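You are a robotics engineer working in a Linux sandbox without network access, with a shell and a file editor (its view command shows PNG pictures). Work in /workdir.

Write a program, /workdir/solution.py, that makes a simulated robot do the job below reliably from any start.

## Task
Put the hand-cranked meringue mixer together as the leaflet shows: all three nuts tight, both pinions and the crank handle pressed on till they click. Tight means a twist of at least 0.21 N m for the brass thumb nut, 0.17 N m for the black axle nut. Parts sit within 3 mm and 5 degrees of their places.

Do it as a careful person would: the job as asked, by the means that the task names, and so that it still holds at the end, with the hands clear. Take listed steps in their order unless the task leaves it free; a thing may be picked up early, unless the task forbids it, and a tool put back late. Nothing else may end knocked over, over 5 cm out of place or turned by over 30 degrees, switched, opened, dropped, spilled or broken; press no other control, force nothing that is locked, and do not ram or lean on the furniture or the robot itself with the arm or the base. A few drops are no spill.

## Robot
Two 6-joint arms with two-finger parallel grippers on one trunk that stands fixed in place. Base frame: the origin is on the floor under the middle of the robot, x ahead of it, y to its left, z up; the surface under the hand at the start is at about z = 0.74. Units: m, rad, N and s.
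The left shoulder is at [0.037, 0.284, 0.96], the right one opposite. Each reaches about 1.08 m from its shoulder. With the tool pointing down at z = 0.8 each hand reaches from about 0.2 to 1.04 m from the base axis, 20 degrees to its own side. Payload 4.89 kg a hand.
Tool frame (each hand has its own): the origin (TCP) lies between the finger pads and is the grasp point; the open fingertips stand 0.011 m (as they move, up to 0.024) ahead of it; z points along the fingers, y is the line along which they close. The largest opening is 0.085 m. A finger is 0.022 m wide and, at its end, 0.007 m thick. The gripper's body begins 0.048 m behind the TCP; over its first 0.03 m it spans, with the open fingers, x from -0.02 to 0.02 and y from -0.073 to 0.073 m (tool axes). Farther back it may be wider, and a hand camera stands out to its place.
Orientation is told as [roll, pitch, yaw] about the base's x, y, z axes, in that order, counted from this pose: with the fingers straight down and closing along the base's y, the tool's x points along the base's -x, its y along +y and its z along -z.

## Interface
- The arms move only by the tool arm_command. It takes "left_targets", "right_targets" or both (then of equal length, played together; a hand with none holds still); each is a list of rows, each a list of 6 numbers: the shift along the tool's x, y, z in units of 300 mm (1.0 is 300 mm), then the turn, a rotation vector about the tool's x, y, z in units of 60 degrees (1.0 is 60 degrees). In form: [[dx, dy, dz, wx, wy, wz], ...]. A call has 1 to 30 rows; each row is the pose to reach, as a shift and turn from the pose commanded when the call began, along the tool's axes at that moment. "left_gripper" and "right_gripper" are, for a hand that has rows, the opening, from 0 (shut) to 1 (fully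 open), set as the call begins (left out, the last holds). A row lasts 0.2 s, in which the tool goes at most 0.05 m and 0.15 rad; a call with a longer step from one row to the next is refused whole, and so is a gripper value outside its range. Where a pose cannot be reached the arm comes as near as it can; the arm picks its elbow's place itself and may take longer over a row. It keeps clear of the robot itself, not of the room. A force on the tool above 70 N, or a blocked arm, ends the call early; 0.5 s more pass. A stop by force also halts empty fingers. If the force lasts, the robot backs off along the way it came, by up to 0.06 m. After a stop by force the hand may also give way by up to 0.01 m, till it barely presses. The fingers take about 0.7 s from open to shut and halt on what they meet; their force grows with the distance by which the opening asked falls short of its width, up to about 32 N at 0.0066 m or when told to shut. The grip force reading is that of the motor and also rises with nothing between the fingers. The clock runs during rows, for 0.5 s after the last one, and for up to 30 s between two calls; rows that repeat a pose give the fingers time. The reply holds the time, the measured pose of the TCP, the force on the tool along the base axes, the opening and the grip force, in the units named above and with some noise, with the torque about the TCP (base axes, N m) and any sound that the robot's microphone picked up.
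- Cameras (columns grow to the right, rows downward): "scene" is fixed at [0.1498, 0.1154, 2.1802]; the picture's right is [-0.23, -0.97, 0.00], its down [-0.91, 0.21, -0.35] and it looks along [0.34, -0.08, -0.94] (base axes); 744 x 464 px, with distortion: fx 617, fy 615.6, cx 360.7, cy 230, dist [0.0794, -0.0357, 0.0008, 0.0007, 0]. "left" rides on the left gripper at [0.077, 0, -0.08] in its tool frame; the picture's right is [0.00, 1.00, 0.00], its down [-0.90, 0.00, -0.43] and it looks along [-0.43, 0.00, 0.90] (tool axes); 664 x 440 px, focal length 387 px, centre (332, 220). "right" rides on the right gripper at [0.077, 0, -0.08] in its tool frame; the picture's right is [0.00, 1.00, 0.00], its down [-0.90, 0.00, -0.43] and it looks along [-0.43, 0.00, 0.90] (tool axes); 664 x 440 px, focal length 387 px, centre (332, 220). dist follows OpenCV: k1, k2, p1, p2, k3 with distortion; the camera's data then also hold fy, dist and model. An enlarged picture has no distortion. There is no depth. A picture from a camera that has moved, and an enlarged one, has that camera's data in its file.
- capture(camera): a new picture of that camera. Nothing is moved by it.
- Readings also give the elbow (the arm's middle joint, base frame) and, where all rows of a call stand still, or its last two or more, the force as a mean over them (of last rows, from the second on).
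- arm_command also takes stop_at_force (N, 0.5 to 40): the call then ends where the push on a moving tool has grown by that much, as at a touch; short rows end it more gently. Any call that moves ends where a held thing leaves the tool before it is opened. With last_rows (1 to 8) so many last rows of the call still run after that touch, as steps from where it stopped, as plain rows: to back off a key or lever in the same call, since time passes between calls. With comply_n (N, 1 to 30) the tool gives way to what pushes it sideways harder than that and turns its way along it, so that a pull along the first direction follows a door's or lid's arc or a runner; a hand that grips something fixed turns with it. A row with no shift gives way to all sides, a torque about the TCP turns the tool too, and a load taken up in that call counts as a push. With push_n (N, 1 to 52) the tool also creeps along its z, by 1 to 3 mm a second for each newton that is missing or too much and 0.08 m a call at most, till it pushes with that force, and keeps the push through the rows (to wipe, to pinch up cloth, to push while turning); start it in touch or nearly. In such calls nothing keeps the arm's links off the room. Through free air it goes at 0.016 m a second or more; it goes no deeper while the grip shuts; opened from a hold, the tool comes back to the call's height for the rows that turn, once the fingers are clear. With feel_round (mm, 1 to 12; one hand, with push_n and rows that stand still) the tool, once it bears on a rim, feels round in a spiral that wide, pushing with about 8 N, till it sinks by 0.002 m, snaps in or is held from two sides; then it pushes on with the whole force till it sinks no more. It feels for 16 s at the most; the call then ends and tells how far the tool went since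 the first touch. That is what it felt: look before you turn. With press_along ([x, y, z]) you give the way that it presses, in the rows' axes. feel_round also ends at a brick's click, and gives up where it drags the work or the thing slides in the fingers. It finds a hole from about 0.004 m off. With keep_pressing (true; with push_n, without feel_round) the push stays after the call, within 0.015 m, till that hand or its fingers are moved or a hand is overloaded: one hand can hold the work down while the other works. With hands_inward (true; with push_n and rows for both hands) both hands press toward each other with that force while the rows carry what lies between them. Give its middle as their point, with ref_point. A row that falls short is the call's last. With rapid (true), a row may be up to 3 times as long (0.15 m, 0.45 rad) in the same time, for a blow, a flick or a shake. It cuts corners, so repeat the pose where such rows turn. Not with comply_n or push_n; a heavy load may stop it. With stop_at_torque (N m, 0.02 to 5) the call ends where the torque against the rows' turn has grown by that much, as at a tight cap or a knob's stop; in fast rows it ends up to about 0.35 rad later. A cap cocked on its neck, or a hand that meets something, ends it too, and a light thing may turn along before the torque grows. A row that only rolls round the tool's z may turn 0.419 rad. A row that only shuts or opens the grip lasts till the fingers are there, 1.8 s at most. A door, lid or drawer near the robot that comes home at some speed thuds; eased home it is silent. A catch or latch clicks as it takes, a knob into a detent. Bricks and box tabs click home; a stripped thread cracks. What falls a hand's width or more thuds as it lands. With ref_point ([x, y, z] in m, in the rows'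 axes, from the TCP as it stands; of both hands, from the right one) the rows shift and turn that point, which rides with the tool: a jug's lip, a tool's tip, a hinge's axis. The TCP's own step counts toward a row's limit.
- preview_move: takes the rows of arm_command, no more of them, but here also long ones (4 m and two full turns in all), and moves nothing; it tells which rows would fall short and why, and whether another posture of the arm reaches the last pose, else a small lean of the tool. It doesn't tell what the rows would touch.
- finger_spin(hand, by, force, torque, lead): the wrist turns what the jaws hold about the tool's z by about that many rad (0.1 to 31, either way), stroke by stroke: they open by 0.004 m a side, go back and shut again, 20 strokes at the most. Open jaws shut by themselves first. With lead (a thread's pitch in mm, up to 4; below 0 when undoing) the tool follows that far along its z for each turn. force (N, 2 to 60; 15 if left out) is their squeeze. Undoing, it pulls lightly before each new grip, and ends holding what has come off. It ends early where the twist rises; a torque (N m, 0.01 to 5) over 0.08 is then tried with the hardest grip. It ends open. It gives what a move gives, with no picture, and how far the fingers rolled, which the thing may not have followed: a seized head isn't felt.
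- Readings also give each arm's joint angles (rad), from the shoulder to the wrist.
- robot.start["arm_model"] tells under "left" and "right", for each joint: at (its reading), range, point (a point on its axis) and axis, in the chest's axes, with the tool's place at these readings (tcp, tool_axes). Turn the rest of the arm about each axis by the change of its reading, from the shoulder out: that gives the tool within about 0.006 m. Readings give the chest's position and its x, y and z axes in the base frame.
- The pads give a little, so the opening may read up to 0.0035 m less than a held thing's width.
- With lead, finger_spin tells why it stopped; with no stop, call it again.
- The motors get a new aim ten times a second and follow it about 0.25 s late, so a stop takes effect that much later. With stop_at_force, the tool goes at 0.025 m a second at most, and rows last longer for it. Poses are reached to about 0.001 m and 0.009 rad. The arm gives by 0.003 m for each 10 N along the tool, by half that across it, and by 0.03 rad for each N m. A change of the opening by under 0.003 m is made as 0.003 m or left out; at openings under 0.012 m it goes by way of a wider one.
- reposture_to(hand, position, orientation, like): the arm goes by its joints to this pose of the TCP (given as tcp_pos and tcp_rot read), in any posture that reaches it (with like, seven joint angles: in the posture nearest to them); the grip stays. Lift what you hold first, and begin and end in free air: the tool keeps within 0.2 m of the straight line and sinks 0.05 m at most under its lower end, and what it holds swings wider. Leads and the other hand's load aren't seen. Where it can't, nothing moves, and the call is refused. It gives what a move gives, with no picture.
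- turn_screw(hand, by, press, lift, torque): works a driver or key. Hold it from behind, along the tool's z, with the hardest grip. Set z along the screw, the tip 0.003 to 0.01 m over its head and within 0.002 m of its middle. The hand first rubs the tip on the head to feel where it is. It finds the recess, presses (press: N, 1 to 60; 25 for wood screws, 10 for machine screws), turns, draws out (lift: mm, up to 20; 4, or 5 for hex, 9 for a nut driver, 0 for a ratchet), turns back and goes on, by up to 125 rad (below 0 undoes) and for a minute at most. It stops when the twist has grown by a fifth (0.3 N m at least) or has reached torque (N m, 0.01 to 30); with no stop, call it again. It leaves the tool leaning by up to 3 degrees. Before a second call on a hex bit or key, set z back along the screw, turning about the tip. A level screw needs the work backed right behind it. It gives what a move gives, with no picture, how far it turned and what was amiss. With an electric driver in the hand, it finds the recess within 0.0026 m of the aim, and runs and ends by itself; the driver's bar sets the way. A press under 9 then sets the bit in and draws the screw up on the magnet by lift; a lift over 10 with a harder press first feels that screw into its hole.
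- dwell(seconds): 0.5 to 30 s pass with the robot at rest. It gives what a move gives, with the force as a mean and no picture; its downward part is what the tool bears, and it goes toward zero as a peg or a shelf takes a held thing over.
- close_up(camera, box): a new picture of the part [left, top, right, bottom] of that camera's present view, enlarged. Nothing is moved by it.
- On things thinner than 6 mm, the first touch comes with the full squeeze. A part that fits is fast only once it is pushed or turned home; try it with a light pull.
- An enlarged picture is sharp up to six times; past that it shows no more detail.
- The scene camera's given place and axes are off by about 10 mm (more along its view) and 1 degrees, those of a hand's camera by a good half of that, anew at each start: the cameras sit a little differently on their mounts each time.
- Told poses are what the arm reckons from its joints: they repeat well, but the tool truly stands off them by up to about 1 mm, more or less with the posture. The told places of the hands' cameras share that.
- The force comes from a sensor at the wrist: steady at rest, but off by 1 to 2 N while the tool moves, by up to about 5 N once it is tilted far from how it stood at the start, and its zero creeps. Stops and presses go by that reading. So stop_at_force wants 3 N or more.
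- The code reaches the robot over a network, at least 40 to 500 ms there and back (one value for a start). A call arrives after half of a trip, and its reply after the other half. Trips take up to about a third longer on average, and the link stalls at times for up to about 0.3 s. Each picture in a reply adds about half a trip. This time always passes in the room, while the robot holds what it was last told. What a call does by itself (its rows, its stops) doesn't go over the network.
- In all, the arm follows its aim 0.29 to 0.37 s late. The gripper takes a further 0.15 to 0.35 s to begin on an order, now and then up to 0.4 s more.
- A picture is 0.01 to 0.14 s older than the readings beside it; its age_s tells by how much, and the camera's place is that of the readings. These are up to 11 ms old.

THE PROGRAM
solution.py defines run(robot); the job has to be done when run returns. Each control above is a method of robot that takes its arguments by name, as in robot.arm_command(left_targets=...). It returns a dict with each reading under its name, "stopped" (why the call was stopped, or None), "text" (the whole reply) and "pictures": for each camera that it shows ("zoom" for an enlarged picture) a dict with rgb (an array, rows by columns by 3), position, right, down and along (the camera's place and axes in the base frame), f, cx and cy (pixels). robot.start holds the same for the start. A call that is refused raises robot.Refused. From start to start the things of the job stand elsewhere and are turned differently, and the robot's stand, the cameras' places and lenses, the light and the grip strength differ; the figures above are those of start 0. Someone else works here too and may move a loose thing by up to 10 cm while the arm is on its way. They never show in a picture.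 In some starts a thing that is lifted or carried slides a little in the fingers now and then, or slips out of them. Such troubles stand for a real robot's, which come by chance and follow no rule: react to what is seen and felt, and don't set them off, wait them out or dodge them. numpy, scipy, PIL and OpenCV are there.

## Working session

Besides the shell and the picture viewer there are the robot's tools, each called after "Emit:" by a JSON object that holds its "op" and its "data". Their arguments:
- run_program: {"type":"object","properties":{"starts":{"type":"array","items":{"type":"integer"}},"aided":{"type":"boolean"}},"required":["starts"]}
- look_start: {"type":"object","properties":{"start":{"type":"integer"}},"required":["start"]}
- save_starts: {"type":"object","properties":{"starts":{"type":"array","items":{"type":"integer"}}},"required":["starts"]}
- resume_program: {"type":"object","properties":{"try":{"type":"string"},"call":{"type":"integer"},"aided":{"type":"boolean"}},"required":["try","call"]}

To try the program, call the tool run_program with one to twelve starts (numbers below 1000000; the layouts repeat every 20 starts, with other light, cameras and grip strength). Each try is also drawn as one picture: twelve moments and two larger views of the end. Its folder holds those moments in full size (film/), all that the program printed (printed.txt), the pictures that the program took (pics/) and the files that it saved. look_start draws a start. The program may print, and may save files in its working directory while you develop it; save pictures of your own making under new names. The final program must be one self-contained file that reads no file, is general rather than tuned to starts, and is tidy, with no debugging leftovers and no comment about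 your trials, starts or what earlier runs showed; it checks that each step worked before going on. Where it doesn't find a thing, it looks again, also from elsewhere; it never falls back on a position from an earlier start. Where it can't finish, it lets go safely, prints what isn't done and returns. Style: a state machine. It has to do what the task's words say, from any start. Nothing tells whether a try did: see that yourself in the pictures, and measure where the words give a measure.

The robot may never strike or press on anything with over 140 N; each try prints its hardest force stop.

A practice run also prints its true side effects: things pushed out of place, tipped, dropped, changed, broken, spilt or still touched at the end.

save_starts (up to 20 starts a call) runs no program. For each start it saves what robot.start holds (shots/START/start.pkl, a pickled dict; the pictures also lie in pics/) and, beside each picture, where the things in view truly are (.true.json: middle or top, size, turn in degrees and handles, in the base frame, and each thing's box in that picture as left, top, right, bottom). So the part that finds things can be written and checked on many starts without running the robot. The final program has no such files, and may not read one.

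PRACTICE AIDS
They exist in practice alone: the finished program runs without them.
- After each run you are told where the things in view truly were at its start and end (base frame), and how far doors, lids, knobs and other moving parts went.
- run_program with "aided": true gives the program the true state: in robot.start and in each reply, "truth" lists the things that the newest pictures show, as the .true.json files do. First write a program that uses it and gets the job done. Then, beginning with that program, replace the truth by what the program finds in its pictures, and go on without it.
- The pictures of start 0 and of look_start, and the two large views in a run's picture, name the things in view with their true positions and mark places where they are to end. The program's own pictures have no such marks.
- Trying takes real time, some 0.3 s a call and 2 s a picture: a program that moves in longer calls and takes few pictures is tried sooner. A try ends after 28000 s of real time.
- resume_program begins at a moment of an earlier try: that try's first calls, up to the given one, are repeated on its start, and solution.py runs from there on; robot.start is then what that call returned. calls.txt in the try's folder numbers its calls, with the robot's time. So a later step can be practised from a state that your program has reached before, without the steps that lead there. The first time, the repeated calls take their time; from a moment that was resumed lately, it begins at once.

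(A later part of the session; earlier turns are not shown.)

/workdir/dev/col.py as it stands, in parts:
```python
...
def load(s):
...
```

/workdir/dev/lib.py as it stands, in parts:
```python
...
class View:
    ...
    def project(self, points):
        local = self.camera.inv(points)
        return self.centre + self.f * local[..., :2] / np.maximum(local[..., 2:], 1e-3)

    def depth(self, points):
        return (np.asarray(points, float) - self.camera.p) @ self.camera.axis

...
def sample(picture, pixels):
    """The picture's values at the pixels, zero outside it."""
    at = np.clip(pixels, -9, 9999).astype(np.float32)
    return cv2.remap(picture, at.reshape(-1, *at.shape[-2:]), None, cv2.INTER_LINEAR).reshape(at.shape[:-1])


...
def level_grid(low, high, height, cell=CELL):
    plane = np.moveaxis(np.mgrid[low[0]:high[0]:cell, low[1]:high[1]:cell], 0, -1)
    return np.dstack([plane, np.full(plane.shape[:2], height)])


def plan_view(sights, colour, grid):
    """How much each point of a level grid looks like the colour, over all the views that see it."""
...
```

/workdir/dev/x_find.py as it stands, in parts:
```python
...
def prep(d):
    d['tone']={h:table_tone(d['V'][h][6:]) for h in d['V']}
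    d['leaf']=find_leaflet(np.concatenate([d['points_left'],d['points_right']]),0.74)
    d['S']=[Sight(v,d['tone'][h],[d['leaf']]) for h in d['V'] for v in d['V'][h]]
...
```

```bash
cd /workdir/dev; sed -n 1,14p x_find.py; cat > a.py <<'E'
from x_find import *
ims=[]
for s in (20,22,25,30,33,36):
    d=load(s); prep(d); S=d['S']
    g=level_grid((0.1,-0.95),(1.25,0.95),0.74,0.005)
    tot=np.zeros(g.shape); w=np.zeros(g.shape[:2])+1e-6
    for x in S:
        px=x.view.project(g); t=sample(x.free,px)/np.maximum(x.view.depth(g),.1)**3
        tot+=np.dstack([sample(x.view.rgb[...,k].astype(np.float32),px) for k in range(3)])*t[...,None]; w+=t
    im=np.clip(tot/w[...,None]*1.4,0,255).astype(np.uint8)
    m=np.uint8(plan_view(S,'wood',g)+plan_view(S,'pine',g)>0.6); m=cv2.morphologyEx(m,cv2.MORPH_OPEN,np.ones((5,5)))
    cv2.drawContours(im,cv2.findContours(m,cv2.RETR_EXTERNAL,cv2.CHAIN_APPROX_SIMPLE)[0],-1,(0,255,0),1)
    for x in np.arange(.2,1.25,.1): im[int((x-.1)/.005),:8]=255
    for y in np.arange(-.9,.95,.1): im[:8,int((y+.95)/.005)]=255
    ims.append(cv2.resize(im[::-1,::-1,::-1],None,fx=1.35,fy=1.35))
cv2.imwrite('/workdir/v/a.png',np.vstack([np.hstack(ims[:3]),np.hstack(ims[3:])]))
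E
python3 a.py
```

```text
from col import *
import time
def prep(d):
    d['tone']={h:table_tone(d['V'][h][6:]) for h in d['V']}
    d['leaf']=find_leaflet(np.concatenate([d['points_left'],d['points_right']]),0.74)
    d['S']=[Sight(v,d['tone'][h],[d['leaf']]) for h in d['V'] for v in d['V'][h]]
if __name__=='__main__':
  for s in ([int(a) for a in sys.argv[1:]] or starts()):
    d=load(s); t0=time.time(); prep(d); L=d['leaf']; c=L.pose(L.shape.corners)
    out=f"{s} leaf x {c[:,0].min():.3f}-{c[:,0].max():.3f} y {c[:,1].min():.3f}..{c[:,1].max():.3f} z {c[:,2].max():.3f} |"
    for k in COLOUR_OF:
        if k=='rack': continue
        F=spot(k,d['S'],0.7445,(0.22,-0.72),(1.05,0.72))
        T=[t for t in d['truth'] if KIND.get(t['name'],'tray')==k]
```

View /workdir/v/a.png

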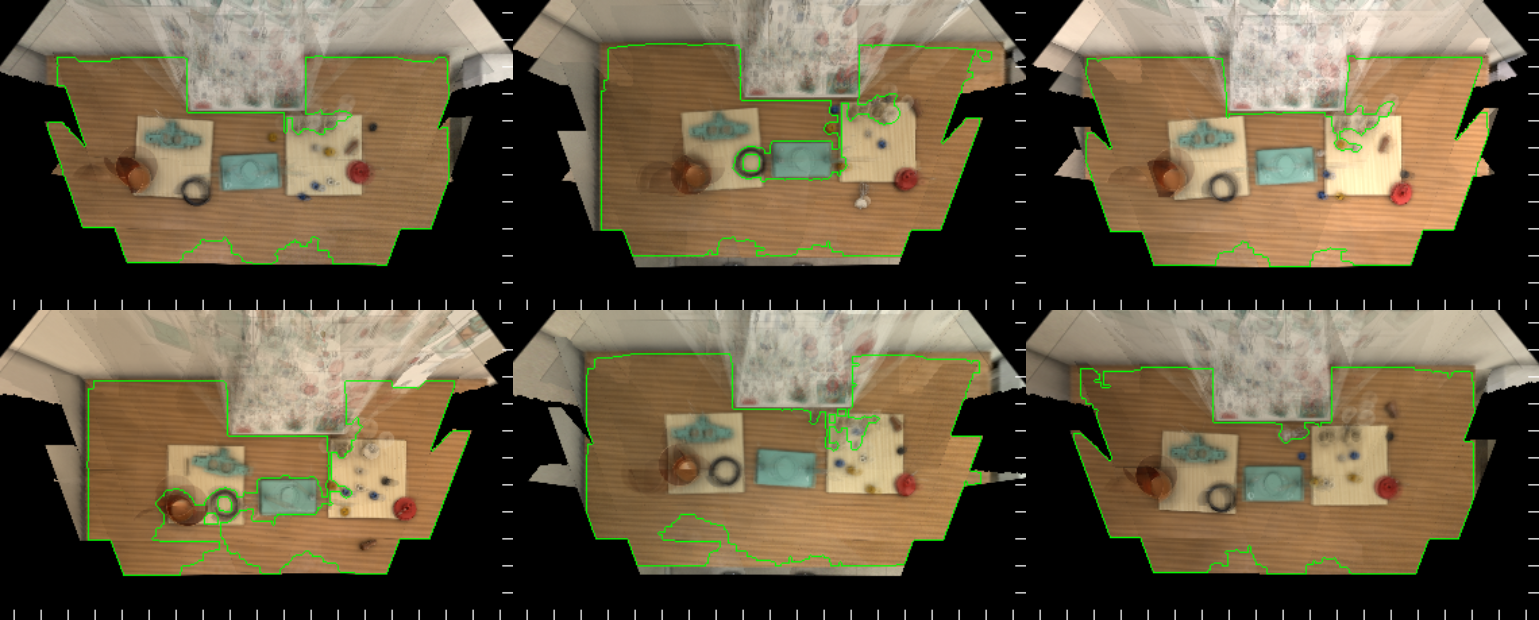

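```bash
cd /workdir; for s in 28 31 39 50; do echo == $s; awk '/SEAT/{k=$4 $5} /load=/{ if (k!="") {match($0,/F=\[[^]]*\]/); f=substr($0,RSTART,RLENGTH); match($0,/load=\[[^]]*\]/); printf "%s %s %s; ", k, f, substr($0,RSTART+5,RLENGTH-5)}} /CHECK|RECOVER/{k=""}' runs/010_start$s/log.txt; echo; done; grep -h -A12 "TIGHTEN" runs/010_start31/log.txt | grep -v "^--" | cut -c1-220 | head -24
```

```text
== 28
ring(0) F=[-0.4, 0.1, 0.1] [-1.0, -0.0, 0.3]; bowl(1) F=[0.5, 0.2, -1.9] [-0.4, 0.4, -0.8]; bridge(2) F=[0.5, -0.7, -1.6] [0.5, -0.0, 0.2]; thumbnut F=[0.3, -0.4, 1.9] [-0.6, 0.2, -1.5]; thumbnut F=[-0.5, -1.5, 0.6] [-0.4, 0.1, 2.2]; thumbnut F=[-0.3, -1.0, 0.5] [-0.2, 0.3, 2.7]; thumbnut F=[1.0, 0.3, 1.0] [-1.3, -0.2, -1.5]; thumbnut F=[0.8, -0.3, 3.0] [-1.3, -0.3, -1.5]; beater(5) F=[0.3, -0.6, 1.1] [0.4, 0.2, -0.5]; beater(6) F=[0.6, -1.0, 0.2] [-0.3, -0.3, 0.1]; pinion(7) F=[-0.1, -0.5, 1.5] [0.5, 0.2, -0.3]; pinion(8) F=[0.1, -0.6, 1.7] [0.6, 0.0, -0.8]; spacer(9) F=[0.7, -1.2, 1.2] [0.2, 0.2, 0.1]; gear(10) F=[-0.5, -0.6, 1.4] [-0.2, -0.1, -0.6]; washer(11) F=[-0.3, -0.7, 1.1] [-0.1, 0.3, -0.6]; capnut F=[0.1, -0.3, 0.7] [0.0, 0.5, 0.5]; 
== 31
ring(0) F=[-0.2, 0.7, 0.9] [0.7, 0.4, 0.4]; bowl(1) F=[0.4, -1.5, -3.6] [0.1, -0.8, 2.0]; bridge(2) F=[0.5, -0.5, -2.4] [0.1, -0.1, 0.4]; thumbnut F=[0.6, 0.9, 0.3] [0.1, -0.0, -0.4]; thumbnut F=[1.2, 0.1, 0.3] [-0.4, -0.1, -1.0]; beater(5) F=[0.5, -0.2, 0.0] [-0.0, -0.4, 0.5]; beater(6) F=[0.8, -0.1, -1.1] [-0.3, 0.2, 0.3]; pinion(7) F=[1.0, 0.3, 0.2] [-0.8, 0.4, -0.1]; pinion(8) F=[1.1, -0.3, -0.1] [-0.4, -0.0, 0.2]; spacer(9) F=[1.0, 0.4, 0.0] [0.0, 0.4, 0.4]; gear(10) F=[0.6, -0.9, -0.2] [0.4, 0.7, -0.2]; washer(11) F=[0.8, 0.3, 0.0] [0.5, -0.4, 1.0]; capnut F=[1.2, -0.4, 0.1] [0.3, 0.0, -0.2]; handle(13) F=[1.8, -1.1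, -0.1] [0.2, -0.7, 2.7]; handle(13) F=[1.5, -1.9, -1.9] [0.4, -0.6, 1.8]; 
== 39
ring(0) F=[0.0, 0.3, -0.8] [-0.0, 0.1, 1.5]; bowl(1) F=[-0.5, 0.2, -1.4] [0.0, 0.3, -1.1]; bridge(2) F=[-0.1, 0.0, -1.6] [0.2, 0.4, 0.5]; thumbnut F=[0.1, 0.1, 0.0] [-0.5, -0.2, 0.4]; thumbnut F=[-0.1, -0.2, 0.7] [-0.3, 0.5, 3.8]; thumbnut F=[0.2, 0.0, 0.6] [-1.0, -0.1, 0.0]; beater(5) F=[0.2, -0.2, 0.4] [-0.3, 0.2, 1.6]; beater(6) F=[0.4, -0.1, 0.5] [-0.1, -0.1, 1.4]; pinion(7) F=[0.6, -0.4, 0.8] [0.0, 0.2, 0.4]; pinion(8) F=[0.9, 0.1, 1.0] [0.4, -0.3, -0.0]; spacer(9) F=[0.9, -0.2, 0.6] [0.0, 0.1, 0.9]; gear(10) F=[0.8, -0.1, 0.6] [0.1, -0.5, 0.4]; washer(11) F=[0.6, 0.5, 0.2] [-0.2, -0.2, -0.1]; capnut F=[0.6, 0.4, 0.3] [-0.5, 0.5, 0.9]; handle(13) F=[0.8, 3.5, 1.9] [0.0, 0.4, 0.5]; 
== 50
ring(0) F=[0.0, 0.4, 0.3] [-0.4, 0.2, 1.1]; bowl(1) F=[0.1, 0.2, -1.5] [0.4, -0.7, 3.5]; bowl(1) F=[-0.4, 0.4, -0.4] [1.0, -1.3, 2.6]; bowl(1) F=[-3.2, -4.5, 3.5] [0.2, 0.2, 1.7]; bowl(1) F=[-0.9, -1.5, 0.9] [0.6, -0.4, 2.1]; bridge(2) F=[-0.1, 0.6, -2.2] [0.6, -0.1, 0.8]; thumbnut F=[0.5, 0.8, 0.5] [0.4, 0.1, 4.9]; thumbnut F=[0.1, 0.2, -0.2] [1.0, 0.3, 3.8]; thumbnut F=[1.3, 1.3, 0.6] [-0.6, -0.4, 2.0]; thumbnut F=[1.0, 0.8, 1.2] [-0.6, -0.5, 2.0]; thumbnut F=[0.5, 1.3, 0.9] [-0.2, -0.3, 5.4]; thumbnut F=[0.0, 0.6, 0.2] [0.3, -0.3, 4.6]; thumbnut F=[-0.5, 0.4, 1.0] [0.9, 0.5, 0.5]; thumbnut F=[0.1, 0.6, 0.8] [0.9, 0.5, 0.5]; beater(5) F=[0.8, 0.9, 0.2] [0.2, -0.2, -3.8]; beater(6) F=[0.6, 1.2, -0.7] [-0.9, 0.3, 6.4]; beater(6) F=[1.5, 1.0, 0.6] [-0.3, 0.5, 0.8]; pinion(7) F=[1.3, 0.8, 0.8] [-0.4, -0.2, 0.5]; pinion(8) F=[1.1, 1.5, 0.6] [0.3, 0.3, 0.3]; spacer(9) F=[1.5, 1.3, 0.7] [0.3, 0.4, 0.5]; gear(10) F=[1.1, 1.1, 0.7] [0.2, 0.3, 0.9]; 
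[315s #145] TIGHTEN thumb nut (3) right
    #149 arm_command {'stop_at_force': 5} p=[568.4, -95.0, 884.8] F=[1.3, 0.0, -0.1] o=0.04  
    #150 finger_spin {} p=[567.6, -95.1, 882.2] F=[1.5, 0.1, 0.0] o=0.0421  ['fingers rolled: 17.977', 'strokes: 7']
    #151 finger_spin {} p=[567.8, -95.2, 880.1] F=[0.5, 0.2, -0.7] o=0.0408  ['fingers rolled: 15.708', 'strokes: 6']
    #152 finger_spin {} p=[568.3, -95.4, 878.9] F=[0.5, -0.1, -0.3] o=0.0413 the twist at the wrist rose to the torque asked for ['fingers rolled: 4.259', 'strokes: 4']
    o033_ref_stand s=0.68 c=0.69 n=97 d=[-0.5, -0.5, 0.0] r=[-0.0, 0.0, -0.7]
    o034_ref_thumbnut s=0.94 c=0.82 n=178 d=[0.3, 0.1, 0.7] r=[-0.0, 0.4, 14.0]
[488s #155] ADVANCE thumb nut (3) right
[488s #155] FIND thumb nut (4) right
    o035_find_thumbnut s=0.87 c=0.86 n=406 at=[486.3, -287.7, 755.5] tilt=0 d=[0.2, -0.2, 0.9]
    grasp right pitch=0 lean=0 yaw=0 h=[10.7, 6.0] o=0.043000000000000003 cpu=2
[497s #160] PICK thumb nut (4) right
    o037_ref_thumbnut s=0.88 c=0.79 n=199 d=[-0.1, -0.3, 0.5] r=[-0.1, 0.1, -0.0]
[528s #178] TIGHTEN thumb nut (4) right
    #182 arm_command {'stop_at_force': 5} p=[579.5, 76.8, 885.2] F=[0.9, 0.3, 0.1] o=0.04  
    #183 finger_spin {} p=[579.2, 76.1, 882.0] F=[1.1, -0.3, -0.8] o=0.044  ['fingers rolled: 17.802', 'strokes: 7']
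    #184 finger_spin {} p=[579.7, 76.8, 879.2] F=[0.8, -0.2, -0.2] o=0.044  ['fingers rolled: 15.708', 'strokes: 6']
    #185 finger_spin {} p=[579.5, 76.6, 878.8] F=[0.5, 0.1, -0.3] o=0.0429 the twist at the wrist rose to the torque asked for ['fingers rolled: 4.136', 'strokes: 4']
    o042_ref_stand s=0.74 c=0.91 n=63 d=[-0.5, -0.4, -0.0] r=[-0.0, 0.0, 0.3]
    o043_ref_thumbnut s=0.93 c=0.78 n=183 d=[0.1, 0.1, 0.4] r=[-0.3, 0.2, -6.6]
[700s #188] ADVANCE thumb nut (4) right
[700s #188] FIND beater (5) right
    o044_find_beater s=0.70 c=0.96 n=426 at=[548.5, -326.2, 798.7] tilt=0 d=[-0.0, 0.2, 0.3]
    grasp right pitch=0 lean=0 yaw=-0 h=[92.0, 5.2] o=0.022 cpu=2
```

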